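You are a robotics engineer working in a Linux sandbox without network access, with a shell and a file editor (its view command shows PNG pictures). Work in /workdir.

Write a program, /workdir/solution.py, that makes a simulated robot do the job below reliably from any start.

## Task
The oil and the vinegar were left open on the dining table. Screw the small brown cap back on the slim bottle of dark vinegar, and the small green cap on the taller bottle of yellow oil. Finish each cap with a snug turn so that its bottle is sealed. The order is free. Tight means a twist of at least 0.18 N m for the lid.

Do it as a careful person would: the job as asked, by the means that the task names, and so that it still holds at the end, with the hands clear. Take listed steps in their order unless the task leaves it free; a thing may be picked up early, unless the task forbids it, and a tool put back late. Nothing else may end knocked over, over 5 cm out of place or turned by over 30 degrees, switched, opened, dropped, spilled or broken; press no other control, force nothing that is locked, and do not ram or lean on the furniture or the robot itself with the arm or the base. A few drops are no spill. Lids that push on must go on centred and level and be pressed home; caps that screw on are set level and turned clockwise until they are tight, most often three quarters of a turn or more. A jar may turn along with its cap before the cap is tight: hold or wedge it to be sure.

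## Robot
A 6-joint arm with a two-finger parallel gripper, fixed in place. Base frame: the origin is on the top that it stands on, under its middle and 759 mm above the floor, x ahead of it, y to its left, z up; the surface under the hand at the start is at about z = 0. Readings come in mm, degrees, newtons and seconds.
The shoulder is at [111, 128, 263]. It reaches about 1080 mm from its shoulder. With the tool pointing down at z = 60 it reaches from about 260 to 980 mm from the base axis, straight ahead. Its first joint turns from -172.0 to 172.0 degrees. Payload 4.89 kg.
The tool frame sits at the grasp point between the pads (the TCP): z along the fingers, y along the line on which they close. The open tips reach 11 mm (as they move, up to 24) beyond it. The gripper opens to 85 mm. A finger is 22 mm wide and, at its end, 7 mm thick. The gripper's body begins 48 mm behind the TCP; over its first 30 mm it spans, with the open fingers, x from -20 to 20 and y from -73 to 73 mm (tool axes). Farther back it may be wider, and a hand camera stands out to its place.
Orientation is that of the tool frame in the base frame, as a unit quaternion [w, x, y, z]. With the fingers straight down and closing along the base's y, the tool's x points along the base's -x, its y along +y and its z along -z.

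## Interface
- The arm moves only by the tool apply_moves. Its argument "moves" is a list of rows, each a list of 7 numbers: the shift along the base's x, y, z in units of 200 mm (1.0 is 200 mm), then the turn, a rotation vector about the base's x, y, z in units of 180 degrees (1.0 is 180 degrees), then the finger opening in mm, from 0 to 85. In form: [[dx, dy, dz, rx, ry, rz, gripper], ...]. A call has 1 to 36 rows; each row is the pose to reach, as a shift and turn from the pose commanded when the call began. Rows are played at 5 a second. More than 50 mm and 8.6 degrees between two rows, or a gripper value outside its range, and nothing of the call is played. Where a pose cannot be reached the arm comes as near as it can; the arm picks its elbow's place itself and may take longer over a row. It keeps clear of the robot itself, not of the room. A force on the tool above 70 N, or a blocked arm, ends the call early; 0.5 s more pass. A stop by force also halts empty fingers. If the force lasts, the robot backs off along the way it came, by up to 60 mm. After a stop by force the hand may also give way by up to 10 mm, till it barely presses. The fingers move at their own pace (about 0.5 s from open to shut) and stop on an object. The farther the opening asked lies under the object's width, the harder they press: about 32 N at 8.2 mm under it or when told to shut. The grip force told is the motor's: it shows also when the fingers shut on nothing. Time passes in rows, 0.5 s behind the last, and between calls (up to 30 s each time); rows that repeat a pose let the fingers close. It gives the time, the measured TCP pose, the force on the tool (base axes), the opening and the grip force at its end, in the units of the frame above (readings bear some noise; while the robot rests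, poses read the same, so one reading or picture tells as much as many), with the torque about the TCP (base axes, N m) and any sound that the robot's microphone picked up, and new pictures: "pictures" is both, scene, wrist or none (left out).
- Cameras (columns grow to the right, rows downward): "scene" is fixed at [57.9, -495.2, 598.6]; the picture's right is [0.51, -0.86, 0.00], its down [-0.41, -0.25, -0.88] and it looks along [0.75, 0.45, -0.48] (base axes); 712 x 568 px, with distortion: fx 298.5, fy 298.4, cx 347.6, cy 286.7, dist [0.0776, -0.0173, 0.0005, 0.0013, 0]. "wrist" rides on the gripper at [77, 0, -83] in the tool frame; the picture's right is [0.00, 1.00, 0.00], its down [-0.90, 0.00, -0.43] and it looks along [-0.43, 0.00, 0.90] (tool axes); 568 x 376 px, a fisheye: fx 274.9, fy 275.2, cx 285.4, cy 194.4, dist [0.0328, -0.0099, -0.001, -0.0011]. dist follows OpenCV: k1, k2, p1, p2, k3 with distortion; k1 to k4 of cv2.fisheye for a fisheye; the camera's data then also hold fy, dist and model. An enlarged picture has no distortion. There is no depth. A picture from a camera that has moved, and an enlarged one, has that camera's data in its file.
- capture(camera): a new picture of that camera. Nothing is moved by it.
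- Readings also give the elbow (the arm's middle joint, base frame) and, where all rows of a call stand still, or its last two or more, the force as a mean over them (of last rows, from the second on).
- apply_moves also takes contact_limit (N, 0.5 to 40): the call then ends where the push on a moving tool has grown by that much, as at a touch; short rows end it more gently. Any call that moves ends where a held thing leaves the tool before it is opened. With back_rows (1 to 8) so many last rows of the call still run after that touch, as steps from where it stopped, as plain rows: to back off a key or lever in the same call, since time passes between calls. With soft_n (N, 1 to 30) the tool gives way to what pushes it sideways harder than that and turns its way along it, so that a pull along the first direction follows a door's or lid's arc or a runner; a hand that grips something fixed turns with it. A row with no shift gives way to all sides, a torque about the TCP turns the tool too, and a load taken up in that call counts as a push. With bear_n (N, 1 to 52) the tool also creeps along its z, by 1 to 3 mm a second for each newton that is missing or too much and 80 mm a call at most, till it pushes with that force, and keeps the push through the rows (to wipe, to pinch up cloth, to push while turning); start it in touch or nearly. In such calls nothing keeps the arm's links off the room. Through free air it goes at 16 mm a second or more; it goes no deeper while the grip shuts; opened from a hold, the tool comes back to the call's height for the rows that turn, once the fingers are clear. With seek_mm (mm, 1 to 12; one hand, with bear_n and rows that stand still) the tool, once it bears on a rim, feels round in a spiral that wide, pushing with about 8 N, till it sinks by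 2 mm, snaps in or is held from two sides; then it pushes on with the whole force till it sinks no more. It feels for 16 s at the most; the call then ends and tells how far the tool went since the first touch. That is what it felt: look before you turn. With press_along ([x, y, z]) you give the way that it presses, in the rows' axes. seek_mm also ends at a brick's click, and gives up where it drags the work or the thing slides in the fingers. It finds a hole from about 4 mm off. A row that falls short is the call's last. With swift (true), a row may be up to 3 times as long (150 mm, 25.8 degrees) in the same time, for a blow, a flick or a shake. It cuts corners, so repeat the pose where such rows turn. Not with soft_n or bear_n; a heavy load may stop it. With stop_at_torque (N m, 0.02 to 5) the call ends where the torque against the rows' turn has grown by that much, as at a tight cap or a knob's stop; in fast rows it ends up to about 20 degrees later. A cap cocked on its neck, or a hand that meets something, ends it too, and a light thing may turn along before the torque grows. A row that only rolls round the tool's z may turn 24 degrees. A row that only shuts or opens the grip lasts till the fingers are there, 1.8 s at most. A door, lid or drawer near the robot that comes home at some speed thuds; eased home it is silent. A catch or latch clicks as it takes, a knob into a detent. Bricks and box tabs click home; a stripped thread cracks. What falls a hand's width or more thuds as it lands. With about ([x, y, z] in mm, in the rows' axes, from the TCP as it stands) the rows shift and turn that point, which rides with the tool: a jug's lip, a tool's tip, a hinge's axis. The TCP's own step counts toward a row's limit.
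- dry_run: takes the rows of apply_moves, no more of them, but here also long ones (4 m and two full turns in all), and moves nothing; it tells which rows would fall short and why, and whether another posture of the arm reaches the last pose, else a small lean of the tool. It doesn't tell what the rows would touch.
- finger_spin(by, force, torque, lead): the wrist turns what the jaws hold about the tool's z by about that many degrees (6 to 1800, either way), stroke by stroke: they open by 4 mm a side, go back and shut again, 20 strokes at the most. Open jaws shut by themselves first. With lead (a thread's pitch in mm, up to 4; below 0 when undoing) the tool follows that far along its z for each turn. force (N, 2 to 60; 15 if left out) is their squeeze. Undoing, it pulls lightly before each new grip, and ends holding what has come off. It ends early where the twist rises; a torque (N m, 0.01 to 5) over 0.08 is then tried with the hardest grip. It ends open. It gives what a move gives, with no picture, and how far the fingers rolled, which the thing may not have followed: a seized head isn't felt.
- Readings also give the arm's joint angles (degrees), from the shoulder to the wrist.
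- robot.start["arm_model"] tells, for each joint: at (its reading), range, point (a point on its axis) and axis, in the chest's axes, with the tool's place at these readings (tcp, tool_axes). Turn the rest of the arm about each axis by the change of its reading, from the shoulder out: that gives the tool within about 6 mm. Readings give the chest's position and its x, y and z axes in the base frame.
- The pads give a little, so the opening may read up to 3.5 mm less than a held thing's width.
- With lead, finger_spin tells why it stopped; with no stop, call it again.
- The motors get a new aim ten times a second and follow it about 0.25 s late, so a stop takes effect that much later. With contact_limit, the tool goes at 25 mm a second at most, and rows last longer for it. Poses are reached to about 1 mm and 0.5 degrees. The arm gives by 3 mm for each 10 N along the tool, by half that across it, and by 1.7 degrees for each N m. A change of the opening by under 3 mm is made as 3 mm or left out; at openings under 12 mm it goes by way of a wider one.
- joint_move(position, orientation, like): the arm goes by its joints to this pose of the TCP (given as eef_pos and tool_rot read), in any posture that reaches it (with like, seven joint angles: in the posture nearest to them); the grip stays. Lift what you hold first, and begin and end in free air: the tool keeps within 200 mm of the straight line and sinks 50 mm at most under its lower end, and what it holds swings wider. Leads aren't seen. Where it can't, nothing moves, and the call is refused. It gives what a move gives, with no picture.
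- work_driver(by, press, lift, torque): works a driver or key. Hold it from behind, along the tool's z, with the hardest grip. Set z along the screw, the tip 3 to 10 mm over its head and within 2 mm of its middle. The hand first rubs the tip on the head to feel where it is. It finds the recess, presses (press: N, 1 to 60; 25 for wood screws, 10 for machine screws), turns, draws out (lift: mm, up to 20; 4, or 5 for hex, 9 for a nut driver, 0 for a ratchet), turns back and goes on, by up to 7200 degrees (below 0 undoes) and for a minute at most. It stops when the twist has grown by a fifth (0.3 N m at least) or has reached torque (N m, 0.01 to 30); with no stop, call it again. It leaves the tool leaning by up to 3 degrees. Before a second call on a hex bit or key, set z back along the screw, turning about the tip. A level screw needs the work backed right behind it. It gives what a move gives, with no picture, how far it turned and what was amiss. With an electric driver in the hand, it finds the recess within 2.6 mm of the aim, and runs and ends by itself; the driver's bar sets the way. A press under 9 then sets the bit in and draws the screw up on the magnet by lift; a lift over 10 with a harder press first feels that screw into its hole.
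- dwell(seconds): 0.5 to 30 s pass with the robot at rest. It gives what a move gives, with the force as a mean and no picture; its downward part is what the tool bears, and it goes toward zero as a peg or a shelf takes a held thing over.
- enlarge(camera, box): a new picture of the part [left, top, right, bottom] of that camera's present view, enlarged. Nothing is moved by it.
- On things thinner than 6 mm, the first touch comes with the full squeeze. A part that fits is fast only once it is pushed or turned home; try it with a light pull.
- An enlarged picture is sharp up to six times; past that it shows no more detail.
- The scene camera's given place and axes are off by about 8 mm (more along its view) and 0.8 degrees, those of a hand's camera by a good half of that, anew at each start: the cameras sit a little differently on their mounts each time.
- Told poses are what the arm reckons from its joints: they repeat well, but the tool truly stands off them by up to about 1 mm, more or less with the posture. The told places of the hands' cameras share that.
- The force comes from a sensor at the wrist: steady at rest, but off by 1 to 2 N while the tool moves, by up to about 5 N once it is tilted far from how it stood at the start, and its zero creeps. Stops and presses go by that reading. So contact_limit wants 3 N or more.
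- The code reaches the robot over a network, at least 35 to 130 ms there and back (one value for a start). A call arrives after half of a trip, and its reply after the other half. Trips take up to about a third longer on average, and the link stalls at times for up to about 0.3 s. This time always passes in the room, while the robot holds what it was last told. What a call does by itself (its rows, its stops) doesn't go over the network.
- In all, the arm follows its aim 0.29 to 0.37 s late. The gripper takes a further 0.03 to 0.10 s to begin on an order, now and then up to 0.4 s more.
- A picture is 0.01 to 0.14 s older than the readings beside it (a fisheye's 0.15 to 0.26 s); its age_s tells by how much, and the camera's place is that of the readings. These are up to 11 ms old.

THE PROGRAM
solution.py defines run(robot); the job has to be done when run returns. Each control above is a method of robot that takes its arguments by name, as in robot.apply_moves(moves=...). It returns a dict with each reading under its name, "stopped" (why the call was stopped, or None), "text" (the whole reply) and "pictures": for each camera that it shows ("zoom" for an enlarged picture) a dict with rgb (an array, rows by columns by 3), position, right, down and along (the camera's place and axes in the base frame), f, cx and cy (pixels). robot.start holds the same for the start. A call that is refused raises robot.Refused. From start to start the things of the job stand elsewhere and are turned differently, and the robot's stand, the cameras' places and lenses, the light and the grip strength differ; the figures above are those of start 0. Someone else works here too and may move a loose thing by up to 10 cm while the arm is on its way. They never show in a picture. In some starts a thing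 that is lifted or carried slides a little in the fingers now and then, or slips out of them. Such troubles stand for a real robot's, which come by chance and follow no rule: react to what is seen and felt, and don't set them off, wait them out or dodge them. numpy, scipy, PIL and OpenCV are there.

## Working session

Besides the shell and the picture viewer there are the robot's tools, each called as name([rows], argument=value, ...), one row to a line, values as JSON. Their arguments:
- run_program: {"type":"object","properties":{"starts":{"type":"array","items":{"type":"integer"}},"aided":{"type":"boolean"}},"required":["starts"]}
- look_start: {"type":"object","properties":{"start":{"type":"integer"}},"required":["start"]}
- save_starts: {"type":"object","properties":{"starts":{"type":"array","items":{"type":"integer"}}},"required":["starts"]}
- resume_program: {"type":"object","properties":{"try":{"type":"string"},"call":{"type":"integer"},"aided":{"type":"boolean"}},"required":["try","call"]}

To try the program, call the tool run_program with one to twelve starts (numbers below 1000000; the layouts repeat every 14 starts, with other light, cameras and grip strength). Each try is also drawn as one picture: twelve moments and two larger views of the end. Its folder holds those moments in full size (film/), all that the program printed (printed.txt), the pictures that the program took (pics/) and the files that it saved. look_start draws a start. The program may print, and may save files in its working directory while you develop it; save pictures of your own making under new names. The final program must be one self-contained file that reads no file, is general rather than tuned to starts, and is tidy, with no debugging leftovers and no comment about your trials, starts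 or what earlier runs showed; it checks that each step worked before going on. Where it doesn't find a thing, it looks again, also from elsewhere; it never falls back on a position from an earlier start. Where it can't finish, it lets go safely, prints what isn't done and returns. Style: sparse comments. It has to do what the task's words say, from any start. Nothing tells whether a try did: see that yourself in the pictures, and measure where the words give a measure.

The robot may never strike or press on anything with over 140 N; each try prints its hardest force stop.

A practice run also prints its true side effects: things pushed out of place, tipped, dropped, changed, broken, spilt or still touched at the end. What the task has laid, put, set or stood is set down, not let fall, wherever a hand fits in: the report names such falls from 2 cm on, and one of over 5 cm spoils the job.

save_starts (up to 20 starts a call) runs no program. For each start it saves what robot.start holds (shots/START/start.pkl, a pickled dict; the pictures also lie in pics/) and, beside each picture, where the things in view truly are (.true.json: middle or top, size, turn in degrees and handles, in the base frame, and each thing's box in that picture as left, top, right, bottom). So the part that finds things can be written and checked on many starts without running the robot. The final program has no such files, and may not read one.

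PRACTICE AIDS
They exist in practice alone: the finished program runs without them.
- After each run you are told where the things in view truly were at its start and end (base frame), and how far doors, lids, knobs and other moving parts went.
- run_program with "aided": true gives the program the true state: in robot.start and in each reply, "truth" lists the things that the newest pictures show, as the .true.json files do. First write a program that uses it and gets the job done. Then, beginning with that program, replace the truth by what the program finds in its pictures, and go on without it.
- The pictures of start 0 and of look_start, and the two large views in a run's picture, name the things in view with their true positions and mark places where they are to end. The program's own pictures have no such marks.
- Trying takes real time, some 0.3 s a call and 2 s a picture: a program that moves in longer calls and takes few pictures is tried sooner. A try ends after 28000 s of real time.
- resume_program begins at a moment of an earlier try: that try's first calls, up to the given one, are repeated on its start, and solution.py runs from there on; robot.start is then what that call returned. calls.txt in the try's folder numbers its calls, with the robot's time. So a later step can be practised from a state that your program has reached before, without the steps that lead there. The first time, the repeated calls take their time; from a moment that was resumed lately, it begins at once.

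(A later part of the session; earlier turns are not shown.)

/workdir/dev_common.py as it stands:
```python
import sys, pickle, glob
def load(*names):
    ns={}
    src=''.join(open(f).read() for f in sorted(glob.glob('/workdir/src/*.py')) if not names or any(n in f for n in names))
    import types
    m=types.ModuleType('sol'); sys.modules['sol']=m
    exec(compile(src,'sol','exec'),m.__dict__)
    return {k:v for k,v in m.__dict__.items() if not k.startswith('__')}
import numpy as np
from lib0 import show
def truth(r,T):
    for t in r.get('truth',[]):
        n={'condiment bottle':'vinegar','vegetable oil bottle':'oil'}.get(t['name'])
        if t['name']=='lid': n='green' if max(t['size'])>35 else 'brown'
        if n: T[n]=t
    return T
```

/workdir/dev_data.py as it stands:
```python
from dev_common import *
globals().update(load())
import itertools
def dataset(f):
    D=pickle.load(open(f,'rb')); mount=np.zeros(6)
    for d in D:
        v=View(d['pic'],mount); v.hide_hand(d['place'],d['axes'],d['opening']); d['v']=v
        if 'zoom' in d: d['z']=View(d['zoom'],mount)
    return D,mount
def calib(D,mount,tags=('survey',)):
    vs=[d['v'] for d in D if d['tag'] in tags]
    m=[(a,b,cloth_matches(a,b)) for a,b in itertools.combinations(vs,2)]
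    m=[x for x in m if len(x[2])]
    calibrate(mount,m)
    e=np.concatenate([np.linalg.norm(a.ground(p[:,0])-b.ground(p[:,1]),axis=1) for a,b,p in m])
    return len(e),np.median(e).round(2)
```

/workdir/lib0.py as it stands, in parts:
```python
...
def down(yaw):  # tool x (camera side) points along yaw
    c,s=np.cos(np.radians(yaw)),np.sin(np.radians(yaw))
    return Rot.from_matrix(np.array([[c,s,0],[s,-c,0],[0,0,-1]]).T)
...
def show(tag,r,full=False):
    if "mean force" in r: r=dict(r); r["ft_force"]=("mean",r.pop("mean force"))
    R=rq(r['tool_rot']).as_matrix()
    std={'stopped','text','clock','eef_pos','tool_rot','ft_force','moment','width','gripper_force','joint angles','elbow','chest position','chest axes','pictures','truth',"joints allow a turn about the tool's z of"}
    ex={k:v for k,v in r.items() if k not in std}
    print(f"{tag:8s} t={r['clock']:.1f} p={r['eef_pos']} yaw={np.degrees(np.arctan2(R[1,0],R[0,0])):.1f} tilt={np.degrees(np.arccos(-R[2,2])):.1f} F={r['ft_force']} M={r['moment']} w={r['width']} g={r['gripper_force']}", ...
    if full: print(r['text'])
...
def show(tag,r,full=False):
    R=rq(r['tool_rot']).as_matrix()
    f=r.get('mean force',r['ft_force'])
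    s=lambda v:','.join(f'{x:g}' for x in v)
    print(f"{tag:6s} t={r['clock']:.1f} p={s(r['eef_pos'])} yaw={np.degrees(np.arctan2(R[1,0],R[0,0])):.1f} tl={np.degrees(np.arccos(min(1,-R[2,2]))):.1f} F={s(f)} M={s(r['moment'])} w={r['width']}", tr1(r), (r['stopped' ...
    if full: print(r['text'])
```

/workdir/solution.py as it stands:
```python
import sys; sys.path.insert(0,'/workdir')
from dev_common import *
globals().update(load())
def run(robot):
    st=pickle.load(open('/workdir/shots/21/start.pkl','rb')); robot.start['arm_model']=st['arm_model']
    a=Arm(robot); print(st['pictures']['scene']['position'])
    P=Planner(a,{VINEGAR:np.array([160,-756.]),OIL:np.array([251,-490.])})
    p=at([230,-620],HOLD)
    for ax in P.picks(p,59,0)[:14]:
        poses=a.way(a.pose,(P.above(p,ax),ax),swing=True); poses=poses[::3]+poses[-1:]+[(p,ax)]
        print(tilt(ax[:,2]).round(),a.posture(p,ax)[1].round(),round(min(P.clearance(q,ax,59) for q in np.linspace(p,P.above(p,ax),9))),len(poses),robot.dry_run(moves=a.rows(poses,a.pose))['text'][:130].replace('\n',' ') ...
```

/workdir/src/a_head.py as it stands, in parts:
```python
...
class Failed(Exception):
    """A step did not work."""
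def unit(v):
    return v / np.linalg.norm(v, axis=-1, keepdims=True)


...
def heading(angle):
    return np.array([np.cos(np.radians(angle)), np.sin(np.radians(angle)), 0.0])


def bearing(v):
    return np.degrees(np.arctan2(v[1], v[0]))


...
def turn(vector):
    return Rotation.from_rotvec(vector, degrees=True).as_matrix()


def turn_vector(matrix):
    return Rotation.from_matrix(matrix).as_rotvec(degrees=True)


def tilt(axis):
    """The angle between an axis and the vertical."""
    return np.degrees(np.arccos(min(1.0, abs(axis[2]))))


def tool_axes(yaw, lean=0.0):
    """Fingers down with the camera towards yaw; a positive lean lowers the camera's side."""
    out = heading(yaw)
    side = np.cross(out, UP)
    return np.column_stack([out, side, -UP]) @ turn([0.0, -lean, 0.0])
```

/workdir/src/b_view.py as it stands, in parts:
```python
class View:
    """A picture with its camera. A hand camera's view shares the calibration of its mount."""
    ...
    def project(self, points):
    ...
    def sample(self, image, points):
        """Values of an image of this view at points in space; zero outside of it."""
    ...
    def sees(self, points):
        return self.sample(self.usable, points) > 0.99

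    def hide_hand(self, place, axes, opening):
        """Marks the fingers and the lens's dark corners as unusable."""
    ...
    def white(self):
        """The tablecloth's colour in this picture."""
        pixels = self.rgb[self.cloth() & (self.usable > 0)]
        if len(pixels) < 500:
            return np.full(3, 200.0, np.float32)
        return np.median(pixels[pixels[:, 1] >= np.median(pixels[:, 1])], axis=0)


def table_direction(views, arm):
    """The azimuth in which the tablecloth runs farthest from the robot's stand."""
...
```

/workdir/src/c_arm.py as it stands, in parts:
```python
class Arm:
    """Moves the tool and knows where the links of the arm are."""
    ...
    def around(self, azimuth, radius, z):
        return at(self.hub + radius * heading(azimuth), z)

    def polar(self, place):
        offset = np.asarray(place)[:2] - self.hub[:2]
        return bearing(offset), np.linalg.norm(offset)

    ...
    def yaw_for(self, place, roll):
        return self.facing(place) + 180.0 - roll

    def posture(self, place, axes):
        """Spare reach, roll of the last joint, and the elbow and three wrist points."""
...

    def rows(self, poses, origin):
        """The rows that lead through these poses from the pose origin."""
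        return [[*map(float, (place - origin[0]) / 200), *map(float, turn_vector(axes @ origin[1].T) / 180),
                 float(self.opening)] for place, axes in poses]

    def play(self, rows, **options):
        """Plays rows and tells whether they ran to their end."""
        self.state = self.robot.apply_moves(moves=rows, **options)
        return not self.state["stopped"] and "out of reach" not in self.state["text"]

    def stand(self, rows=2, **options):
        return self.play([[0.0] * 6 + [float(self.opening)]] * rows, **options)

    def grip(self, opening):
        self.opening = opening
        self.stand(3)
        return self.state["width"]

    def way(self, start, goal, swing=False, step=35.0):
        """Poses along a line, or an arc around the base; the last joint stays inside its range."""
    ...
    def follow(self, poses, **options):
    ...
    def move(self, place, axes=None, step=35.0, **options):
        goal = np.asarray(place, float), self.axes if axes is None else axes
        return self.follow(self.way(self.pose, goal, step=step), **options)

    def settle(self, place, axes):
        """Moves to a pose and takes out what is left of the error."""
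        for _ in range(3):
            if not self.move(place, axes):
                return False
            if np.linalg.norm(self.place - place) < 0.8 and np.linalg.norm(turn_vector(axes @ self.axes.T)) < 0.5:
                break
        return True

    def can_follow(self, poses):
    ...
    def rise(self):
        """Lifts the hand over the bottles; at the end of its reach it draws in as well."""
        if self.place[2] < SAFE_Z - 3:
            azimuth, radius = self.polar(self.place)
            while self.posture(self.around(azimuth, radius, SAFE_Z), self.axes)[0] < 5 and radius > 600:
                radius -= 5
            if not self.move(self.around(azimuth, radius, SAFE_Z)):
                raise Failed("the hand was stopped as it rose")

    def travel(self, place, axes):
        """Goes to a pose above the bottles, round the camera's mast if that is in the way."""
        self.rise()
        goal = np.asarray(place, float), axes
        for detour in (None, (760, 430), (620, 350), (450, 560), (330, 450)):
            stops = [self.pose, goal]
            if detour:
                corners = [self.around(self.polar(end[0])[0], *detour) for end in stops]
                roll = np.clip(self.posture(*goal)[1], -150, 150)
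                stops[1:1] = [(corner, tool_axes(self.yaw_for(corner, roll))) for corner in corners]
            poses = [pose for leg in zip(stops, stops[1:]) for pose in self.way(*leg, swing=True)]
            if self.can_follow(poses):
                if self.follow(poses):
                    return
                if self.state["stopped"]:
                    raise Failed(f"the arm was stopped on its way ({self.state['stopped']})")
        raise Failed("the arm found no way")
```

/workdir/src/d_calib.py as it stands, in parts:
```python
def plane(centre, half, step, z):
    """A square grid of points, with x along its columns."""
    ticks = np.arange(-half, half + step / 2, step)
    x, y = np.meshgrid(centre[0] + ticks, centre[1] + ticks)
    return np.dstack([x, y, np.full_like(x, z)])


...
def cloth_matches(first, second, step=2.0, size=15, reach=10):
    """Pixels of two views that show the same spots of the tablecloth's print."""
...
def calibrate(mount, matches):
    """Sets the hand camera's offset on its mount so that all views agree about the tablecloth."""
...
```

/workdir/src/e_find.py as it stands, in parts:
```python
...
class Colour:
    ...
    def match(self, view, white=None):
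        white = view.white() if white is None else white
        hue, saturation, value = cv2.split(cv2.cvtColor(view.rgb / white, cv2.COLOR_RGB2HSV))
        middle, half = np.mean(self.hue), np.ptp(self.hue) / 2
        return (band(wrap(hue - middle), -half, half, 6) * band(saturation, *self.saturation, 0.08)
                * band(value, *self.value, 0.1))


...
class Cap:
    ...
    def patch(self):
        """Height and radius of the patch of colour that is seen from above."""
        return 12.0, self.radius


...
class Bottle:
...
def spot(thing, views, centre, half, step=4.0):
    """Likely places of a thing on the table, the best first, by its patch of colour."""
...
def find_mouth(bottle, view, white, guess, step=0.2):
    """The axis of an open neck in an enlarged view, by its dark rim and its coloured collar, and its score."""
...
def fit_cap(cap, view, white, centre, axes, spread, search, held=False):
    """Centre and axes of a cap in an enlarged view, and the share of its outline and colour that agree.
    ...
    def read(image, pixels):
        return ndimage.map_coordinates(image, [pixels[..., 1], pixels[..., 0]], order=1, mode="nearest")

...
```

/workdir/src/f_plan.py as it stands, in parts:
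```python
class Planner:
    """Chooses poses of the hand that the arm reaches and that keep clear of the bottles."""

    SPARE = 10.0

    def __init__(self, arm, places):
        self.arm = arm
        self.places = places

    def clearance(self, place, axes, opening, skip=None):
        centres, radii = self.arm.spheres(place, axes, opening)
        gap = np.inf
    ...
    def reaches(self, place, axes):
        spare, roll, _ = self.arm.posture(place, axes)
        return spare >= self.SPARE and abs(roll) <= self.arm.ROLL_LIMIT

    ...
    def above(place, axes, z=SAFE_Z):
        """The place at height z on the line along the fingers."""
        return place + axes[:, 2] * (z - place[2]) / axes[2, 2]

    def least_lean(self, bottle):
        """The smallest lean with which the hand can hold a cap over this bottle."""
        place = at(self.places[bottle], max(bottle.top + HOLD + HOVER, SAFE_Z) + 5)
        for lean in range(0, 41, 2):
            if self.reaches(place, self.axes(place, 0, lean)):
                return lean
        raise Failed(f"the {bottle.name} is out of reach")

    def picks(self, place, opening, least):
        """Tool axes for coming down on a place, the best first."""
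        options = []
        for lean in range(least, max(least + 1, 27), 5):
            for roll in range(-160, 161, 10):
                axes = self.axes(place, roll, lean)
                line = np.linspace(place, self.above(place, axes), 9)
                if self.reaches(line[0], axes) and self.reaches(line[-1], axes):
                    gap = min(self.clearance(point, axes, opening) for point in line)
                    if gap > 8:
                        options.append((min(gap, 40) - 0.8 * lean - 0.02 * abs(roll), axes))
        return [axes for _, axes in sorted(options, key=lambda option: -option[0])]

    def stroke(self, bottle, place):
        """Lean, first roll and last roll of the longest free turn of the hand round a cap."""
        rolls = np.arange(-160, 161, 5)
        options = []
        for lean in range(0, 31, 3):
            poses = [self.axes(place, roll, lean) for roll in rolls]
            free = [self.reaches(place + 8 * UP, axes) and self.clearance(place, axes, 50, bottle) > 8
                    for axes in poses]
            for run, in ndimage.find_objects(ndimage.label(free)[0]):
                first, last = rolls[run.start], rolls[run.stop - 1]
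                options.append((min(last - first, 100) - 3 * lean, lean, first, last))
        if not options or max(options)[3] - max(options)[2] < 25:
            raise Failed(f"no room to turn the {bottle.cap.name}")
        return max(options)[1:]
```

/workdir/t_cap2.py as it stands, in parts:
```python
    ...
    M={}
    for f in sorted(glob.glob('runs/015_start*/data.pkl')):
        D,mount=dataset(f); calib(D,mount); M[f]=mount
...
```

```bash
cd /workdir && python3 - <<'E'
from dev_data import *
class R: pass
for s in list(range(28))+[35,49,63]:
    r=R(); r.start=pickle.load(open(f'shots/{s}/start.pkl','rb')); a=Arm(r); m=r.start['arm_model']
    print(s,r.start['joint angles'],a.posture(*a.pose)[1].round(1),m['range'][-1],m['range'][0],r.start.get("joints allow a turn about the tool's z of"))
E
grep -c . runs/015_start21/log.txt; tail -22 runs/015_start21/log.txt | cut -c1-100
```

```text
0 [-21.5, -0.9, 0.0, 83.5, 82.7, 90.0, -21.5] -21.5 [-175.0, 175.0] [-170.0, 170.0] None
1 [73.9, 2.7, 0.0, 87.8, 90.6, 90.0, 73.9] 74.0 [-175.0, 175.0] [-170.0, 170.0] None
2 [-3.7, -2.3, 0.0, 92.0, 89.7, 90.0, -3.7] -3.6 [-175.0, 175.0] [-170.0, 170.0] None
3 [-33.0, -9.8, 0.0, 98.1, 88.2, 89.9, -33.1] -33.0 [-175.0, 175.0] [-170.0, 170.0] None
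4 [-46.1, -1.7, 0.0, 89.9, 88.1, 90.0, -46.1] -46.1 [-175.0, 175.0] [-170.0, 170.0] None
5 [-117.5, 43.5, 0.0, 38.6, 82.1, 90.0, -117.5] -117.5 [-175.0, 175.0] [-170.0, 170.0] None
6 [110.2, 2.7, 0.0, 88.1, 90.8, 90.0, 110.2] 110.2 [-175.0, 175.0] [-170.0, 170.0] None
7 [-74.1, -15.6, 0.0, 100.2, 84.6, 90.0, -74.1] -74.0 [-175.0, 175.0] [-170.0, 170.0] None
8 [4.3, -14.2, 0.0, 106.1, 91.9, 90.0, 4.3] 4.3 [-175.0, 175.0] [-170.0, 170.0] None
9 [107.9, 11.1, 0.0, 81.7, 92.8, 90.0, 107.9] 107.8 [-175.0, 175.0] [-170.0, 170.0] None
10 [-16.8, -13.4, 0.0, 97.6, 84.3, 90.0, -16.9] -16.9 [-175.0, 175.0] [-170.0, 170.0] None
11 [115.8, 12.2, 0.0, 82.1, 94.2, 89.9, 115.7] 115.7 [-175.0, 175.0] [-170.0, 170.0] None
12 [61.0, -6.1, 0.0, 96.1, 90.1, 90.0, 61.0] 61.0 [-175.0, 175.0] [-170.0, 170.0] None
13 [-104.8, -8.2, 0.0, 98.0, 89.8, 90.0, -104.9] -104.9 [-175.0, 175.0] [-170.0, 170.0] None
14 [-19.1, 6.4, 0.0, 79.1, 85.4, 90.0, -19.1] -19.1 [-175.0, 175.0] [-170.0, 170.0] None
15 [88.7, -3.0, 0.0, 86.6, 83.6, 90.0, 88.7] 88.7 [-175.0, 175.0] [-170.0, 170.0] None
16 [20.1, -9.6, 0.0, 94.0, 84.5, 90.0, 20.1] 20.2 [-175.0, 175.0] [-170.0, 170.0] None
17 [-54.4, -13.0, 0.0, 95.3, 82.4, 90.0, -54.4] -54.5 [-175.0, 175.0] [-170.0, 170.0] None
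18 [-92.9, -6.4, 0.0, 101.8, 95.3, 90.0, -92.9] -92.9 [-175.0, 175.0] [-170.0, 170.0] None
19 [-122.1, 50.6, 0.0, 14.9, 65.6, 90.0, -122.1] -122.0 [-175.0, 175.0] [-170.0, 170.0] None
20 [94.4, 9.4, 0.0, 84.6, 94.0, 90.0, 94.4] 94.4 [-175.0, 175.0] [-170.0, 170.0] None
21 [-57.4, 5.4, 0.0, 81.7, 87.1, 90.0, -57.5] -57.5 [-175.0, 175.0] [-170.0, 170.0] None
22 [-37.7, -4.5, 0.0, 87.6, 83.2, 90.0, -37.7] -37.8 [-175.0, 175.0] [-170.0, 170.0] None
23 [54.8, -7.0, 0.0, 95.2, 88.2, 90.0, 54.8] 54.8 [-175.0, 175.0] [-170.0, 170.0] None
24 [-22.8, -16.4, 0.0, 101.6, 85.2, 90.0, -22.8] -22.8 [-175.0, 175.0] [-170.0, 170.0] None
25 [96.8, 2.4, 0.0, 85.3, 87.6, 90.0, 96.8] 96.8 [-175.0, 175.0] [-170.0, 170.0] None
26 [103.0, -1.6, 0.0, 81.9, 80.4, 90.0, 103.0] 103.0 [-175.0, 175.0] [-170.0, 170.0] None
27 [-58.9, -3.6, 0.0, 84.9, 81.3, 90.0, -58.9] -59.0 [-175.0, 175.0] [-170.0, 170.0] None
35 [-125.8, 48.9, 0.0, 21.6, 70.4, 90.0, -125.8] -125.7 [-175.0, 175.0] [-170.0, 170.0] None
49 [-85.0, 4.3, 0.0, 81.2, 85.6, 90.0, -85.0] -85.1 [-175.0, 175.0] [-170.0, 170.0] None
63 [-49.8, -6.3, 0.0, 90.0, 83.7, 90.0, -49.8] -49.8 [-175.0, 175.0] [-170.0, 170.0] None
21
grip   t=34.2 p=79.3,-879.6,26.9 yaw=162.3 tl=10.1 F=-0.15,0.13,0.05 M=0,-0.05,-0.01 w=31.3  
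touch  t=49.2 p=160.2,-756.2,260 yaw=87.4 tl=9.9 F=-0.2,0.2,1.3 M=-0.05,-0.06,0.03 w=31.3 cond [159.
touch  t=54.0 p=159.2,-755.7,260.1 yaw=87.3 tl=10.1 F=-0.3,0,0.8 M=-0.02,-0.03,0.02 w=31.3 cond [159
touch  t=59.4 p=160.2,-754.9,248.5 yaw=87.3 tl=10.1 F=-0.1,0.7,0.9 M=-0.04,-0.01,-0.01 w=31.3 cond [
bear   t=61.9 p=160,-754.5,248.4 yaw=87.3 tl=10.2 F=-0.43,1.2,6.87 M=-0.06,-0.05,0 w=31.3 cond [159.
open   t=63.8 p=159.9,-754.5,248.4 yaw=87.3 tl=10.1 F=0,0.24,0.2 M=-0.04,-0.01,-0.02 w=44.3 cond [15
grip   t=73.9 p=159.8,-754.4,248 yaw=-112.7 tl=0.3 F=0.55,-0.09,0.6 M=-0.02,-0.07,0 w=31.3 cond [159
bear   t=75.4 p=160.5,-755,247.9 yaw=-112.7 tl=0.2 F=0.91,1.87,14.63 M=0.13,-0.03,0 w=31.3 cond [159
twist  t=81.5 p=161.1,-757.4,246.7 yaw=147.5 tl=0.2 F=-0.04,-0.06,17.84 M=0.04,-0.03,0.04 w=31.3 con
twist  t=85.9 p=158.7,-757.6,245.6 yaw=47.5 tl=0.6 F=-1.71,0.8,18.14 M=-0.07,0.06,0.02 w=31.3 cond [
twist  t=88.6 p=158.2,-756.5,244.8 yaw=-5.6 tl=0.6 F=0.1,0.1,1 M=-0.02,0.04,-0.02 w=31.3 cond [159.0
bear   t=90.9 p=158.2,-756.4,244.6 yaw=-5.2 tl=0.3 F=0.18,1.91,24.49 M=-0.13,0.03,-0.18 w=31.3 cond 
twist  t=92.4 p=158.2,-756.4,244.4 yaw=-7.7 tl=0.3 F=0.3,-1.21,29.47 M=-0.02,-0.22,0.15 w=31.3 cond 
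twist  t=93.8 p=158.1,-756.3,244.1 yaw=-10.0 tl=0.5 F=0.1,-0.76,29.35 M=-0.03,0,0.21 w=31.3 cond [15
twist  t=95.3 p=158.2,-756.3,243.7 yaw=-12.4 tl=0.7 F=-0.77,-0.42,29.19 M=-0.02,0,0.23 w=31.3 cond [
twist  t=96.8 p=158.2,-756.1,243.3 yaw=-15.1 tl=0.8 F=1.12,-0.47,29.55 M=-0.01,0.03,0.15 w=31.3 cond
twist  t=98.3 p=158.6,-756.1,243.1 yaw=-17.7 tl=0.9 F=0.7,-0.58,29.68 M=-0.07,0.04,0.04 w=31.3 cond 
twist  t=99.8 p=158.6,-756,242.8 yaw=-19.9 tl=1.0 F=1.22,0.82,30.58 M=-0.04,-0.19,0.28 w=31.3 cond [
twist  t=101.2 p=158.6,-756,242.6 yaw=-22.1 tl=1.1 F=-1.07,1.8,30.27 M=-0.05,0.03,0.28 w=31.3 cond [
unload t=103.5 p=158.7,-754.6,242.6 yaw=-22.1 tl=1.1 F=-0.02,-1.35,5.67 M=-0.08,0.06,0 w=31.3 cond [
open   t=105.0 p=158.7,-754.6,242.6 yaw=-22.1 tl=1.1 F=0.26,0.02,0.44 M=-0.02,0.05,0 w=44.3 cond [16
```

```bash
cd /workdir && python3 - <<'E'
s=open('src/c_arm.py').read()
old=s[s.index('    def rows('):s.index('    def play(')]
new='''    def rows(self, poses, origin):
        """The rows that lead through these poses from the pose origin."""
        rows, last = [], np.zeros(3)
        for place, axes in poses:
            vector = turn_vector(axes @ origin[1].T)
            if np.linalg.norm(vector - last) > 180:
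                vector -= 360 * unit(vector)
            rows.append([*map(float, (place - origin[0]) / 200), *map(float, vector / 180), float(self.opening)])
            last = vector
        return rows

'''
s=s.replace(old,new)
old=s[s.index('    def travel'):]
new='''    def route(self, goal, onward=()):
        """A way above the bottles to a pose, round the camera's mast if need be, or None."""
        for detour in (None, (760, 430), (620, 350), (450, 560), (330, 450)):
            stops = [self.pose, goal]
            if detour:
                corners = [self.around(self.polar(end[0])[0], *detour) for end in stops]
                roll = np.clip(self.posture(*goal)[1], -150, 150)
                stops[1:1] = [(corner, tool_axes(self.yaw_for(corner, roll))) for corner in corners]
            poses = [pose for leg in zip(stops, stops[1:]) for pose in self.way(*leg, swing=True)]
            if self.can_follow(poses + list(onward)):
                return poses
        return None

    def travel(self, place, axes):
        self.rise()
        poses = self.route((place, axes))
        if not poses:
            raise Failed("the arm found no way")
        self.must(self.follow(poses))

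    def must(self, done):
        if not done:
            raise Failed(self.state["stopped"] or "the arm fell short of a pose")

    def press(self, force, rows=4):
        """Bears down with the held cap and gives way sideways, so that the bottle stands flat."""
        self.stand(rows, bear_n=force, soft_n=1, press_along=[0, 0, -1])

    def twist(self, angle, force, torque):
        """Turns clockwise about the vertical while bearing down. Gives the angle and whether the torque rose."""
        count = int(abs(angle) / 6.5) + 1
        rows = [[0, 0, 0, 0, 0, float(-angle * k / count / 180), 0] for k in [*range(1, count + 1), count]]
        before = self.state["joint angles"][-1]
        done = self.play(rows, bear_n=force, soft_n=1, press_along=[0, 0, -1], stop_at_torque=torque)
        rose = "torque" in (self.state["stopped"] or "")
        self.must(done or rose)
        return self.state["joint angles"][-1] - before, rose
'''
s=s.replace(old,new)
s=s.replace('''            if not self.move(self.around(azimuth, radius, SAFE_Z)):
                raise Failed("the hand was stopped as it rose")
''','''            self.must(self.move(self.around(azimuth, radius, SAFE_Z)))
''')
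s=s.replace('''            if not self.move(place, axes):
                return False
            if np.linalg.norm(self.place - place) < 0.8 and np.linalg.norm(turn_vector(axes @ self.axes.T)) < 0.5:
                break
        return True
''','''            self.must(self.move(place, axes))
            if np.linalg.norm(self.place - place) < 0.6 and np.linalg.norm(turn_vector(axes @ self.axes.T)) < 0.5:
                break
''')
open('src/c_arm.py','w').write(s)

s=open('src/f_plan.py').read()
old=s[s.index('    def least_lean'):s.index('    def picks')]
new='''    def hover(self, bottle, place):
        return at(place, bottle.top + HOLD + HOVER)

    def least_lean(self, bottle, place):
        """The smallest lean with which the hand can hold a cap over a bottle and see its mouth."""
        high = at(place, max(self.hover(bottle, place)[2], SAFE_Z) + 15)
        for lean in range(5, 41):
            if self.reaches(high, self.axes(high, 0, lean)):
                return lean
        raise Failed(f"the {bottle.name} is out of reach")

    def roll_over(self, bottle, place, lean):
        """The roll with the most room for setting a cap on a bottle."""
        low, high = at(place, bottle.top + 5), at(place, max(self.hover(bottle, place)[2], SAFE_Z))
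        options = [(min(self.clearance(low, self.axes(low, roll, lean), 50, bottle), 25) - 0.05 * abs(roll), roll)
                   for roll in range(-150, 151, 10) if self.reaches(high, self.axes(high, roll, lean))]
        if not options:
            raise Failed(f"the {bottle.name} is out of reach with this grip")
        return max(options)[1]

'''
s=s.replace(old,new).replace('self.reaches(place + 8 * UP, axes)','self.reaches(place + 30 * UP, axes)').replace('SPARE = 10.0','SPARE = 8.0')
open('src/f_plan.py','w').write(s)
E
cat > src/g_eyes.py <<'E'


class Eyes:
    """Finds the bottles and caps with the hand camera and keeps their places."""

    # Azimuth from the table's middle, radius, height and roll of each look; more looks only if needed.
    ROUNDS = (((0, 560, 470, 0), (-8, 680, 440, -100), (0, 780, 430, 0), (8, 680, 440, 100)),
              ((22, 740, 430, 20), (22, 480, 430, 0), (-22, 480, 430, 0), (-22, 740, 430, -20)))

    def __init__(self, arm):
        self.arm = arm
        self.mount = np.zeros(6)
        self.places = {}
        self.planner = Planner(arm, self.places)
        self.azimuth = None
        self.mistaken = []

    def look(self):
        self.arm.stand(1)
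        view = View(self.arm.robot.capture(camera="wrist")["pictures"]["wrist"], self.mount)
        view.hide_hand(*self.arm.pose, self.arm.state["width"])
        return view

    def zoom(self, view, point, size):
        """An enlarged view of so many mm round a point of the present view."""
        half = int(view.focal[0] * size / 2 / np.linalg.norm(point - view.place)) + 1
        limit = np.array(view.usable.shape[::-1]) - half - 1
        x, y = map(int, np.clip(view.project(point), half, limit))
        reply = self.arm.robot.enlarge(camera="wrist", box=[x - half, y - half, x + half, y + half])
        return View(reply["pictures"]["zoom"], self.mount)

    def look_from(self, azimuth, radius, z, roll):
        place = self.arm.around(self.azimuth + azimuth, radius, z)
        self.arm.rise()
        poses = self.arm.route((place, self.planner.axes(place, roll, 0)))
        if poses:
            self.arm.must(self.arm.follow(poses))
        return self.look()

    def face_table(self):
        """Turns to the table, and gives the last view of it."""
        views = [View(self.arm.robot.start["pictures"][camera]) for camera in ("scene", "wrist")]
        views[1].hide_hand(*self.arm.pose, self.arm.state["width"])
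        for _ in range(4):
            azimuth = table_direction(views, self.arm)
            if len(views) > 2 and abs(azimuth - self.azimuth) <= 12:
                break
            self.azimuth = azimuth
            views.append(self.look_from(*self.ROUNDS[0][0]))
        return views[-1]

    def survey(self, things):
        """Looks over the table for these things."""
        first = self.azimuth is None
        views = [self.face_table()] if first else []
        for stations in self.ROUNDS:
            views += [self.look_from(*station) for station in stations[len(views) == 1:]]
            if first:
                matches = [(a, b, cloth_matches(a, b)) for a, b in combinations(views, 2)]
                calibrate(self.mount, [match for match in matches if len(match[2])])
            best = {thing: self.likeliest(thing, views) for thing in things}
            if all(score > 0.6 for _, score in best.values()):
                break
        for thing, (place, score) in best.items():
            self.places.pop(thing, None)
            if score > 0.25:
                self.places[thing] = place

    def likeliest(self, thing, views):
        options = [(None, 0.0)]
        for place, score in spot(thing, views, self.arm.around(self.azimuth, 650, 0), 600):
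            doubts = sum(other is thing and np.linalg.norm(place - spot) < 25 for other, spot in self.mistaken)
            if 240 < self.arm.polar(place)[1] < 1020:
                options.append((place, score - 0.2 * doubts))
        return max(options, key=lambda option: option[1])

    def place_of(self, thing):
        if thing not in self.places:
            raise Failed(f"the {thing.name} was not found")
        return self.places[thing]

    def missing(self, thing):
        self.mistaken.append((thing, self.places[thing]))
        return Failed(f"the {thing.name} is not where it was seen")

    def bottles_stay(self, view):
        """Tells whether no bottle in this view has left its place."""
        cloth = view.cloth().astype(np.float32)
        for bottle in BOTTLES:
            for z in (25.0, 130.0) if bottle in self.places else ():
                points = plane(self.places[bottle], 15, 3, z)
                if view.sees(points).all() and view.sample(cloth, points).mean() > 0.7:
                    return False
        return True

    def mouth(self, bottle, lean=None):
        """Hovers over a bottle till two looks agree about its mouth, and gives the last view."""
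        place = self.place_of(bottle)
        lean = lean or self.planner.least_lean(bottle, place)
        axes = self.planner.axes(place, self.planner.roll_over(bottle, place, lean), lean)
        self.arm.travel(self.planner.hover(bottle, place) + 25 * UP, axes)
        for count in range(4):
            view = self.look()
            found, score = find_mouth(bottle, self.zoom(view, at(place, bottle.top - 6), 75), view.white(), place)
            if score < 0.7:
                break
            if count and np.linalg.norm(found - place) < 2:
                self.places[bottle] = found
                return view
            place = found
            self.arm.must(self.arm.move(self.planner.hover(bottle, place), axes))
        raise self.missing(bottle)

    def cap(self, cap, view, centre, axes, spread, search, held=False):
        """Centre and axes of a cap near this pose, or None."""
        zoom = self.zoom(view, centre, 2 * (cap.radius + search) + 16)
        *pose, share = fit_cap(cap, zoom, view.white(), centre, axes, np.array(spread), search, held)
        return pose if share > 0.65 else None
E
cat > src/h_job.py <<'E'


class Job:
    SINK = 11.5  # how far a cap drops over the neck before its thread starts
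    LEAD = 4.0 / 360
    SNUG = 0.28

    def __init__(self, robot):
        self.arm = Arm(robot)
        self.eyes = Eyes(self.arm)
        self.planner = self.eyes.planner
        self.held = None
        self.picked = None
        self.turned = {}

    def run(self):
        undone = [bottle for bottle in BOTTLES if not self.close(bottle)]
        for bottle in undone:
            print(f"Not done: the {bottle.cap.name} is not tight on the {bottle.name}.")

    def close(self, bottle):
        for attempt in range(6):
            try:
                if attempt or not self.eyes.places:
                    self.eyes.survey([*BOTTLES, *(other.cap for other in BOTTLES if other not in self.turned)])
                if bottle not in self.turned:
                    self.pick(bottle, attempt)
                    self.seat(bottle)
                self.screw(bottle)
                return True
            except (Failed, self.arm.robot.Refused) as problem:
                print(f"{bottle.name}: {problem}")
                self.let_go()
        return False

    def let_go(self):
        arm = self.arm
        try:
            if self.held and arm.state["width"] > 15:
                self.put_back()
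            self.held = None
            arm.grip(max(arm.opening, 50))
            if arm.place[2] < 200:
                arm.move(self.planner.above(*arm.pose))
            arm.move(arm.place + 35 * UP)
        except (Failed, arm.robot.Refused) as problem:
            print(problem)

    def put_back(self):
        arm = self.arm
        place, axes = self.picked
        arm.move(arm.place + 30 * UP)
        arm.travel(self.planner.above(place, axes), axes)
        arm.move(self.planner.above(place, axes, 50))
        arm.move(at(place, 22), step=4, contact_limit=4)

    def pick(self, bottle, attempt):
        arm, eyes, planner, cap = self.arm, self.eyes, self.planner, bottle.cap
        place = at(eyes.place_of(cap), HOLD)
        arm.opening = 2 * cap.radius + 22
        arm.rise()
        for axes in planner.picks(place, arm.opening, planner.least_lean(bottle, eyes.place_of(bottle)))[:40:2]:
            route = arm.route((planner.above(place, axes), axes), [(place, axes)])
            if route:
                break
        else:
            raise Failed(f"there is no way to the {cap.name}")
        arm.must(arm.follow(route))
        if not eyes.bottles_stay(eyes.look()) and attempt % 2 == 0:
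            raise Failed("a bottle was moved")
        arm.must(arm.move(planner.above(place, axes, 140)))
        level = tool_axes(bearing(axes[:, 0]))[:, :2]
        level = np.column_stack([level, -UP]) @ turn([180, 0, 0])
        found = eyes.cap(cap, eyes.look(), at(place, cap.height / 2), level, (9, 9, 0.01, 0.01, 0.01), 16)
        if not found:
            raise eyes.missing(cap)
        place = at(found[0], HOLD)
        arm.settle(planner.above(place, axes, 55), axes)
        arm.must(arm.move(place, axes, step=5, contact_limit=5))
        width = arm.grip(0)
        if abs(width - 2 * cap.radius + 1) > 2.5:
            arm.grip(2 * cap.radius + 22)
            raise Failed(f"the {cap.name} was not gripped")
        self.held = (found[0] - arm.place) @ arm.axes, arm.axes.T @ level
        self.picked = arm.pose
        arm.must(arm.move(planner.above(place, axes)))

    def see_held(self, cap, view):
        arm = self.arm
        found = self.eyes.cap(cap, view, arm.place + arm.axes @ self.held[0], arm.axes @ self.held[1],
                              (1.5, 1, 5, 0.01, 3), 8, True)
        if not found or arm.state["width"] < 15:
            raise Failed(f"the {cap.name} is not seen in the hand")
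        self.held = (found[0] - arm.place) @ arm.axes, arm.axes.T @ found[1]
        return found

    def seat(self, bottle):
        arm, eyes, cap = self.arm, self.eyes, bottle.cap
        centre, frame = self.see_held(cap, eyes.mouth(bottle, tilt(arm.axes[:, 2])))
        axes = arm.axes
        offset = arm.place - (centre - frame[:, 2] * cap.height / 2)
        rim = at(eyes.places[bottle], bottle.top) + offset
        steps = [(0, 0)] + [radius * heading(angle + 30 * (radius > 2))[:2] for radius, count in ((1.4, 6), (2.6, 12))
                            for angle in np.arange(count) * 360 / count]
        for count, step in enumerate(steps):
            arm.settle(rim + at(step, 4), axes)
            if arm.move(rim + at(step, -self.SINK - 10), step=4, contact_limit=3):
                raise eyes.missing(bottle)
            if rim[2] - arm.place[2] > 3:
                arm.press(8)
            if rim[2] - arm.place[2] > 7:
                break
            arm.must(arm.move(at(arm.place, rim[2] + 4)))
        else:
            raise Failed(f"the {cap.name} does not go over the neck")
        note('seat', count, (rim - arm.place).round(1), round(tilt(frame[:, 2]), 1))
        eyes.places[bottle] = (arm.place - offset)[:2]
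        arm.grip(2 * cap.radius + 12)
        self.held = None
        self.turned[bottle] = 0.0

    def regrip(self, bottle):
        """Takes the cap on a bottle anew, with the wrist wound back, and gives the angle that is free."""
        arm, cap = self.arm, bottle.cap
        place = at(self.eyes.places[bottle], bottle.top + 14.5 - self.LEAD * min(self.turned[bottle], 270))
        lean, first, last = self.planner.stroke(bottle, place)
        arm.settle(place, self.planner.axes(place, first, lean))
        if abs(arm.grip(0) - 2 * cap.radius + 1) > 2.5:
            raise Failed(f"the {cap.name} was not gripped on its bottle")
        arm.press(16)
        return last

    def release(self, bottle):
        self.arm.press(2, 8)
        self.arm.grip(2 * bottle.cap.radius + 12)

    def screw(self, bottle):
        arm = self.arm
        last = self.regrip(bottle)
        rose = False
        while not rose:
            if self.turned[bottle] > 720:
                raise Failed(f"the {bottle.cap.name} turns without getting tight")
            free = last - arm.state["joint angles"][-1]
            if free < 10:
                self.release(bottle)
                last = self.regrip(bottle)
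                continue
            angle, rose = arm.twist(min(free, 110), 16, 0.1)
            self.turned[bottle] += angle
        note('run', round(self.turned[bottle]))
        for force in (24, 27, 30):
            if last - arm.state["joint angles"][-1] < 20:
                self.release(bottle)
                last = self.regrip(bottle)
            arm.press(force, 8)
            angle, rose = arm.twist(25, force, self.SNUG)
            note('snug', round(angle), rose, arm.state["moment"][2])
            if rose or arm.state["moment"][2] > self.SNUG:
                break
        else:
            raise Failed(f"the {bottle.cap.name} does not get tight")
        self.release(bottle)
        arm.must(arm.move(arm.place + 35 * UP))
        arm.rise()


def run(robot):
    Job(robot).run()
E
cat > dev_run.py <<'E'
# dev wrapper: logs truth beside what the program does
from dev_common import *
import io, contextlib
def make(patch=None):
    ns=load(); import sol
    def run(robot):
        log=open('log.txt','w'); T={}; first={}; job=[None]; data=[]
        class Spy:
            Refused=robot.Refused; start=robot.start
            def __getattr__(s,name):
                def f(**kw):
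                    r=getattr(robot,name)(**kw); old={k:v['centre'] for k,v in T.items()}; truth(r,T)
                    if name=='apply_moves':
                        with contextlib.redirect_stdout(log): show(str(len(kw['moves']))+''.join(k[0] for k in kw if k!='moves'),r)
                        log.flush()
                    if name in('capture','enlarge'):
                        a=job[0].arm; data.append(dict(kind=name,pic=list(r['pictures'].values())[0],place=a.place,axes=a.axes,width=a.state['width'],truth=dict(T),mount=job[0].eyes.mount.copy(),clock=a.state.get('clock')))
                    for k in old:
                        if np.linalg.norm(np.subtract(old[k],T[k]['centre'])[:2])>15 and np.linalg.norm(np.subtract(T[k]['centre'],job[0].arm.place if 'eef_pos' not in r else r['eef_pos']))>60 and T[k]['centre'][2]<200:
                            print('MOVED',k,old[k],T[k]['centre'],T[k]['tilt'],r.get('clock'))
                    return r
                return f
        def note(tag,*a):
            extra=''
            if T and tag in('seat','run','snug'):
                p=job[0].arm.place
                for c,b in (('brown','vinegar'),('green','oil')):
                    if c in T and b in T and np.hypot(*(np.array(T[c]['centre'])-p)[:2])<30:
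                        rel=T[c]['yaw']-T[b]['yaw']
                        if tag=='seat': first[c]=rel,T[b]['yaw']; extra=f"{c} z{T[c]['centre'][2]:.0f} t{T[c]['tilt']}"
                        elif c in first: extra=f"true {(first[c][0]-rel)%360:.0f} b{ns['wrap'](T[b]['yaw']-first[c][1]):.0f}"
            print(tag,*a,extra); print(tag,*a,extra,file=log)
        sol.note=note
        truth(robot.start,T)
        job[0]=sol.Job(Spy())
        try:
            if patch: patch(job[0],T)
            else: job[0].run()
        finally: pickle.dump(data,open('data.pkl','wb'))
    return run
E
cat > use_dev.sh <<'E'
printf "import sys; sys.path.insert(0,'/workdir')\nfrom dev_run import make\nrun=make()\n" > /workdir/solution.py
E
cat > res.sh <<'E'
#!/bin/bash
# prints of the last run batch (or of batch $1)
n=${1:-$(ls /workdir/runs | tail -1 | cut -d_ -f1)}
for d in /workdir/runs/${n}_*; do echo "== $(basename $d): $(tr '\n' '|' < $d/printed.txt | cut -c1-${2:-900})"; done
E
chmod +x *.sh; sh use_dev.sh; python3 -c "import solution"
```

```text
(no output)
```

run_program(starts=[28,29,30,31], aided=true)

```text
start 28: the program ran to its end; ended at 216 s after 139 calls; force stops 0; side effects: none; picture: runs/019_start28/film.png
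truly, at the start (base frame, mm): condiment bottle middle [520.0, -518.0, 117.0], turned -106.0 degrees; vegetable oil bottle middle [662.0, -642.0, 137.0], turned 160.0 degrees; lid middle [389.0, -346.0, 9.0], turned 135.0 degrees
truly, at the end (base frame, mm): condiment bottle middle [520.0, -519.0, 117.0], turned -109.0 degrees; vegetable oil bottle middle [661.0, -643.0, 137.0], turned 163.0 degrees; lid middle [661.0, -643.0, 268.0], turned -118.0 degrees; lid middle [520.0, -519.0, 228.0], turned 156.0 degrees
truly, parts that move: friday evening lid turns from 0 (shut) to 85 (open) degrees: -0 at the start, -0 to -0 on the way, -0 at the end; thursday evening lid turns from 0 (shut) to 85 (open) degrees: -0 at the start, -0 to -0 on the way, -0 at the end; saturday evening lid turns from 0 (shut) to 85 (open) degrees: -0 at the start, -0 to -0 on the way, -0 at the end; wednesday evening lid turns from 0 (shut) to 85 (open) degrees: -0 at the start, -0 to -0 on the way, -0 at the end; sunday evening lid turns from 0 (shut) to 85 (open) degrees: -0 at the start, -0 to -0 on the way, -0 at the end; tuesday evening lid turns from 0 (shut) to 85 (open) degrees: -0 at the start, -0 to -0 on the way, -0 at the end; monday evening lid turns from 0 (shut) to 85 (open) degrees: -0 at the start, -0 to -0 on the way, -0 at the end; sunday morning lid turns from 0 (shut) to 85 (open) degrees: -0 at the start, -0 to -0 on the way, -0 at the end
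vinegar bottle: a bottle was moved
seat 0 [-0.1  0.2 12.3] 1.2 brown z231 t0
run 254 true 255 b1
snug 13 True -0.1 true 264 b-3
seat 0 [ 0.   0.5 11.8] 0.7 green z271 t0
run 253 true 252 b3
snug 11 True -0.18 true 264 b4

start 29: the program ran to its end; ended at 221 s after 156 calls; force stops 0; side effects: none; picture: runs/019_start29/film.png
truly, at the start (base frame, mm): condiment bottle middle [337.0, 744.0, 117.0], turned 153.0 degrees; vegetable oil bottle middle [-19.0, 764.0, 137.0], turned 128.0 degrees; pomegranate middle [-160.0, 400.0, 44.0], turned -70.0 degrees; persimmon middle [-228.0, 439.0, 31.0], turned -90.0 degrees; feijoa middle [-160.0, 478.0, 21.0], turned 180.0 degrees; persimmon middle [-93.0, 439.0, 30.0], turned -41.0 degrees; fruit platter middle [-160.0, 400.0, 12.0], turned -90.0 degrees; feijoa middle [-228.0, 361.0, 21.0], turned -60.0 degrees; persimmon middle [-160.0, 320.0, 29.0], turned 82.0 degrees; feijoa middle [-92.0, 361.0, 21.0], turned 60.0 degrees
truly, at the end (base frame, mm): condiment bottle middle [337.0, 744.0, 117.0], turned 160.0 degrees; vegetable oil bottle middle [-19.0, 762.0, 137.0], turned 135.0 degrees; lid middle [-19.0, 762.0, 268.0], turned 14.0 degrees; lid middle [337.0, 744.0, 228.0], turned -16.0 degrees; sunday evening lid middle [-246.0, 754.0, 19.0], turned to -0.0 degrees (shut 0.0, open 85.0); saturday evening lid middle [-246.0, 786.0, 19.0], turned to -0.0 degrees (shut 0.0, open 85.0); friday evening lid middle [-246.0, 818.0, 19.0], turned to -0.0 degrees (shut 0.0, open 85.0); thursday evening lid middle [-246.0, 850.0, 19.0], turned to -0.0 degrees (shut 0.0, open 85.0); wednesday evening lid middle [-246.0, 882.0, 19.0], turned to -0.0 degrees (shut 0.0, open 85.0);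 tuesday evening lid middle [-246.0, 914.0, 19.0], turned to -0.0 degrees (shut 0.0, open 85.0); sunday morning lid middle [-293.0, 754.0, 19.0], turned to -0.0 degrees (shut 0.0, open 85.0); saturday morning lid middle [-293.0, 786.0, 19.0], turned to -0.0 degrees (shut 0.0, open 85.0); friday morning lid middle [-293.0, 818.0, 19.0], turned to -0.0 degrees (shut 0.0, open 85.0); weekly pill box middle [-270.0, 850.0, 9.0], turned -90.0 degrees; thursday morning lid middle [-293.0, 850.0, 19.0], turned to -0.0 degrees (shut 0.0, open 85.0); monday evening lid middle [-246.0, 946.0, 19.0], turned to -0.0 degrees (shut 0.0, open 85.0)
truly, parts that move: sunday evening lid turns from 0 (shut) to 85 (open) degrees: -0 at the start, -0 to -0 on the way, -0 at the end; saturday evening lid turns from 0 (shut) to 85 (open) degrees: -0 at the start, -0 to -0 on the way, -0 at the end; friday evening lid turns from 0 (shut) to 85 (open) degrees: -0 at the start, -0 to -0 on the way, -0 at the end; sunday morning lid turns from 0 (shut) to 85 (open) degrees: -0 at the start, -0 to -0 on the way, -0 at the end; thursday evening lid turns from 0 (shut) to 85 (open) degrees: -0 at the start, -0 to -0 on the way, -0 at the end; wednesday evening lid turns from 0 (shut) to 85 (open) degrees: -0 at the start, -0 to -0 on the way, -0 at the end; tuesday evening lid turns from 0 (shut) to 85 (open) degrees: -0 at the start, -0 to -0 on the way, -0 at the end; saturday morning lid turns from 0 (shut) to 85 (open) degrees: -0 at the start, -0 to -0 on the way, -0 at the end
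vinegar bottle: a bottle was moved
seat 5 [ 0.6  0.8 10.4] 5.7 brown z231 t0
run 254 true 255 b3
snug 8 True -0.04 true 266 b6
oil bottle: a bottle was moved
seat 0 [-0.3 -0.1 12.3] 0.5 green z271 t0
run 250 true 254 b3
snug 8 True -0.04 true 265 b7

start 30: the program ran to its end; ended at 176 s after 118 calls; force stops 0; side effects: none; picture: runs/019_start30/film.png
truly, at the start (base frame, mm): condiment bottle middle [640.0, -96.0, 117.0], turned 118.0 degrees; vegetable oil bottle middle [854.0, -62.0, 137.0], turned 90.0 degrees
truly, at the end (base frame, mm): condiment bottle middle [641.0, -96.0, 117.0], turned 125.0 degrees; vegetable oil bottle middle [854.0, -61.0, 137.0], turned 94.0 degrees; lid middle [854.0, -61.0, 268.0], turned -79.0 degrees; lid middle [641.0, -96.0, 228.0], turned -68.0 degrees; tuesday evening lid middle [864.0, 96.0, 19.0], turned to -0.0 degrees (shut 0.0, open 85.0); wednesday evening lid middle [832.0, 96.0, 19.0], turned to -0.0 degrees (shut 0.0, open 85.0); monday evening lid middle [896.0, 96.0, 19.0], turned to -0.0 degrees (shut 0.0, open 85.0); thursday evening lid middle [800.0, 96.0, 19.0], turned to -0.0 degrees (shut 0.0, open 85.0); friday evening lid middle [768.0, 96.0, 19.0], turned to -0.0 degrees (shut 0.0, open 85.0); saturday evening lid middle [736.0, 96.0, 19.0], turned to -0.0 degrees (shut 0.0, open 85.0); tuesday morning lid middle [864.0, 143.0, 19.0], turned to -0.0 degrees (shut 0.0, open 85.0); wednesday morning lid middle [832.0, 143.0, 19.0], turned to -0.0 degrees (shut 0.0, open 85.0); monday morning lid middle [896.0, 143.0, 19.0], turned to -0.0 degrees (shut 0.0, open 85.0); weekly pill box middle [800.0, 120.0, 9.0], turned 180.0 degrees; thursday morning lid middle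 [800.0, 143.0, 19.0], turned to -0.0 degrees (shut 0.0, open 85.0); sunday evening lid middle [704.0, 96.0, 19.0], turned to -0.0 degrees (shut 0.0, open 85.0)
truly, parts that move: sunday evening lid turns from 0 (shut) to 85 (open) degrees: -0 at the start, -0 to -0 on the way, -0 at the end; saturday evening lid turns from 0 (shut) to 85 (open) degrees: -0 at the start, -0 to -0 on the way, -0 at the end; friday evening lid turns from 0 (shut) to 85 (open) degrees: -0 at the start, -0 to -0 on the way, -0 at the end; sunday morning lid turns from 0 (shut) to 85 (open) degrees: -0 at the start, -0 to -0 on the way, -0 at the end; thursday evening lid turns from 0 (shut) to 85 (open) degrees: -0 at the start, -0 to -0 on the way, -0 at the end; saturday morning lid turns from 0 (shut) to 85 (open) degrees: -0 at the start, -0 to -0 on the way, -0 at the end; friday morning lid turns from 0 (shut) to 85 (open) degrees: -0 at the start, -0 to -0 on the way, -0 at the end; wednesday evening lid turns from 0 (shut) to 85 (open) degrees: -0 at the start, -0 to -0 on the way, -0 at the end
vinegar bottle: a bottle was moved
seat 0 [-0.6 -0.4 11.6] 0.4 brown z231 t1
run 250 true 255 b4
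snug 9 True -0.09 true 267 b7
seat 0 [-0.2 -0.4 11.4] 0.5 green z271 t0
run 254 true 255 b0
snug 8 True -0.05 true 266 b4

start 31: the program ran to its end; ended at 174 s after 124 calls; force stops 0; side effects: none; picture: runs/019_start31/film.png
truly, at the start (base frame, mm): condiment bottle middle [550.0, -334.0, 117.0], turned 93.0 degrees; vegetable oil bottle middle [890.0, -150.0, 137.0], turned 63.0 degrees
truly, at the end (base frame, mm): condiment bottle middle [549.0, -334.0, 117.0], turned 91.0 degrees; vegetable oil bottle middle [892.0, -149.0, 137.0], turned 68.0 degrees; lid middle [892.0, -149.0, 268.0], turned -29.0 degrees; monday evening lid middle [896.0, 96.0, 19.0], turned to -0.0 degrees (shut 0.0, open 85.0); tuesday evening lid middle [864.0, 96.0, 19.0], turned to -0.0 degrees (shut 0.0, open 85.0); lid middle [549.0, -334.0, 228.0], turned -20.0 degrees; wednesday evening lid middle [832.0, 96.0, 19.0], turned to -0.0 degrees (shut 0.0, open 85.0); thursday evening lid middle [800.0, 96.0, 19.0], turned to -0.0 degrees (shut 0.0, open 85.0); friday evening lid middle [768.0, 96.0, 19.0], turned to -0.0 degrees (shut 0.0, open 85.0); saturday evening lid middle [736.0, 96.0, 19.0], turned to -0.0 degrees (shut 0.0, open 85.0); monday morning lid middle [896.0, 143.0, 19.0], turned to -0.0 degrees (shut 0.0, open 85.0); tuesday morning lid middle [864.0, 143.0, 19.0], turned to -0.0 degrees (shut 0.0, open 85.0); medicine saucer middle [1030.0, 100.0, 9.0], turned 180.0 degrees; weekly pill box middle [800.0, 120.0, 9.0], turned 180.0 degrees; wednesday morning lid middle [832.0, 143.0, 19.0], turned to -0.0 degrees (shut 0.0, open 85.0); thursday morning lid middle [800.0, 143.0, 19.0], turned to -0.0 degrees (shut 0.0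, open 85.0)
truly, parts that move: sunday evening lid turns from 0 (shut) to 85 (open) degrees: -0 at the start, -0 to -0 on the way, -0 at the end; saturday evening lid turns from 0 (shut) to 85 (open) degrees: -0 at the start, -0 to -0 on the way, -0 at the end; friday evening lid turns from 0 (shut) to 85 (open) degrees: -0 at the start, -0 to -0 on the way, -0 at the end; sunday morning lid turns from 0 (shut) to 85 (open) degrees: -0 at the start, -0 to -0 on the way, -0 at the end; thursday evening lid turns from 0 (shut) to 85 (open) degrees: -0 at the start, -0 to -0 on the way, -0 at the end; monday evening lid turns from 0 (shut) to 85 (open) degrees: -0 at the start, -0 to -0 on the way, -0 at the end; tuesday evening lid turns from 0 (shut) to 85 (open) degrees: -0 at the start, -0 to -0 on the way, -0 at the end; wednesday evening lid turns from 0 (shut) to 85 (open) degrees: -0 at the start, -0 to -0 on the way, -0 at the end
seat 0 [-0.2  0.3 12.5] 0.1 brown z231 t0
run 253 true 255 b1
snug 14 True -0.04 true 266 b-2
oil bottle: a bottle was moved
seat 0 [-0.3  0.6 12.1] 0.7 green z271 t0
run 254 true 254 b1
snug 8 True -0.03 true 266 b5
```

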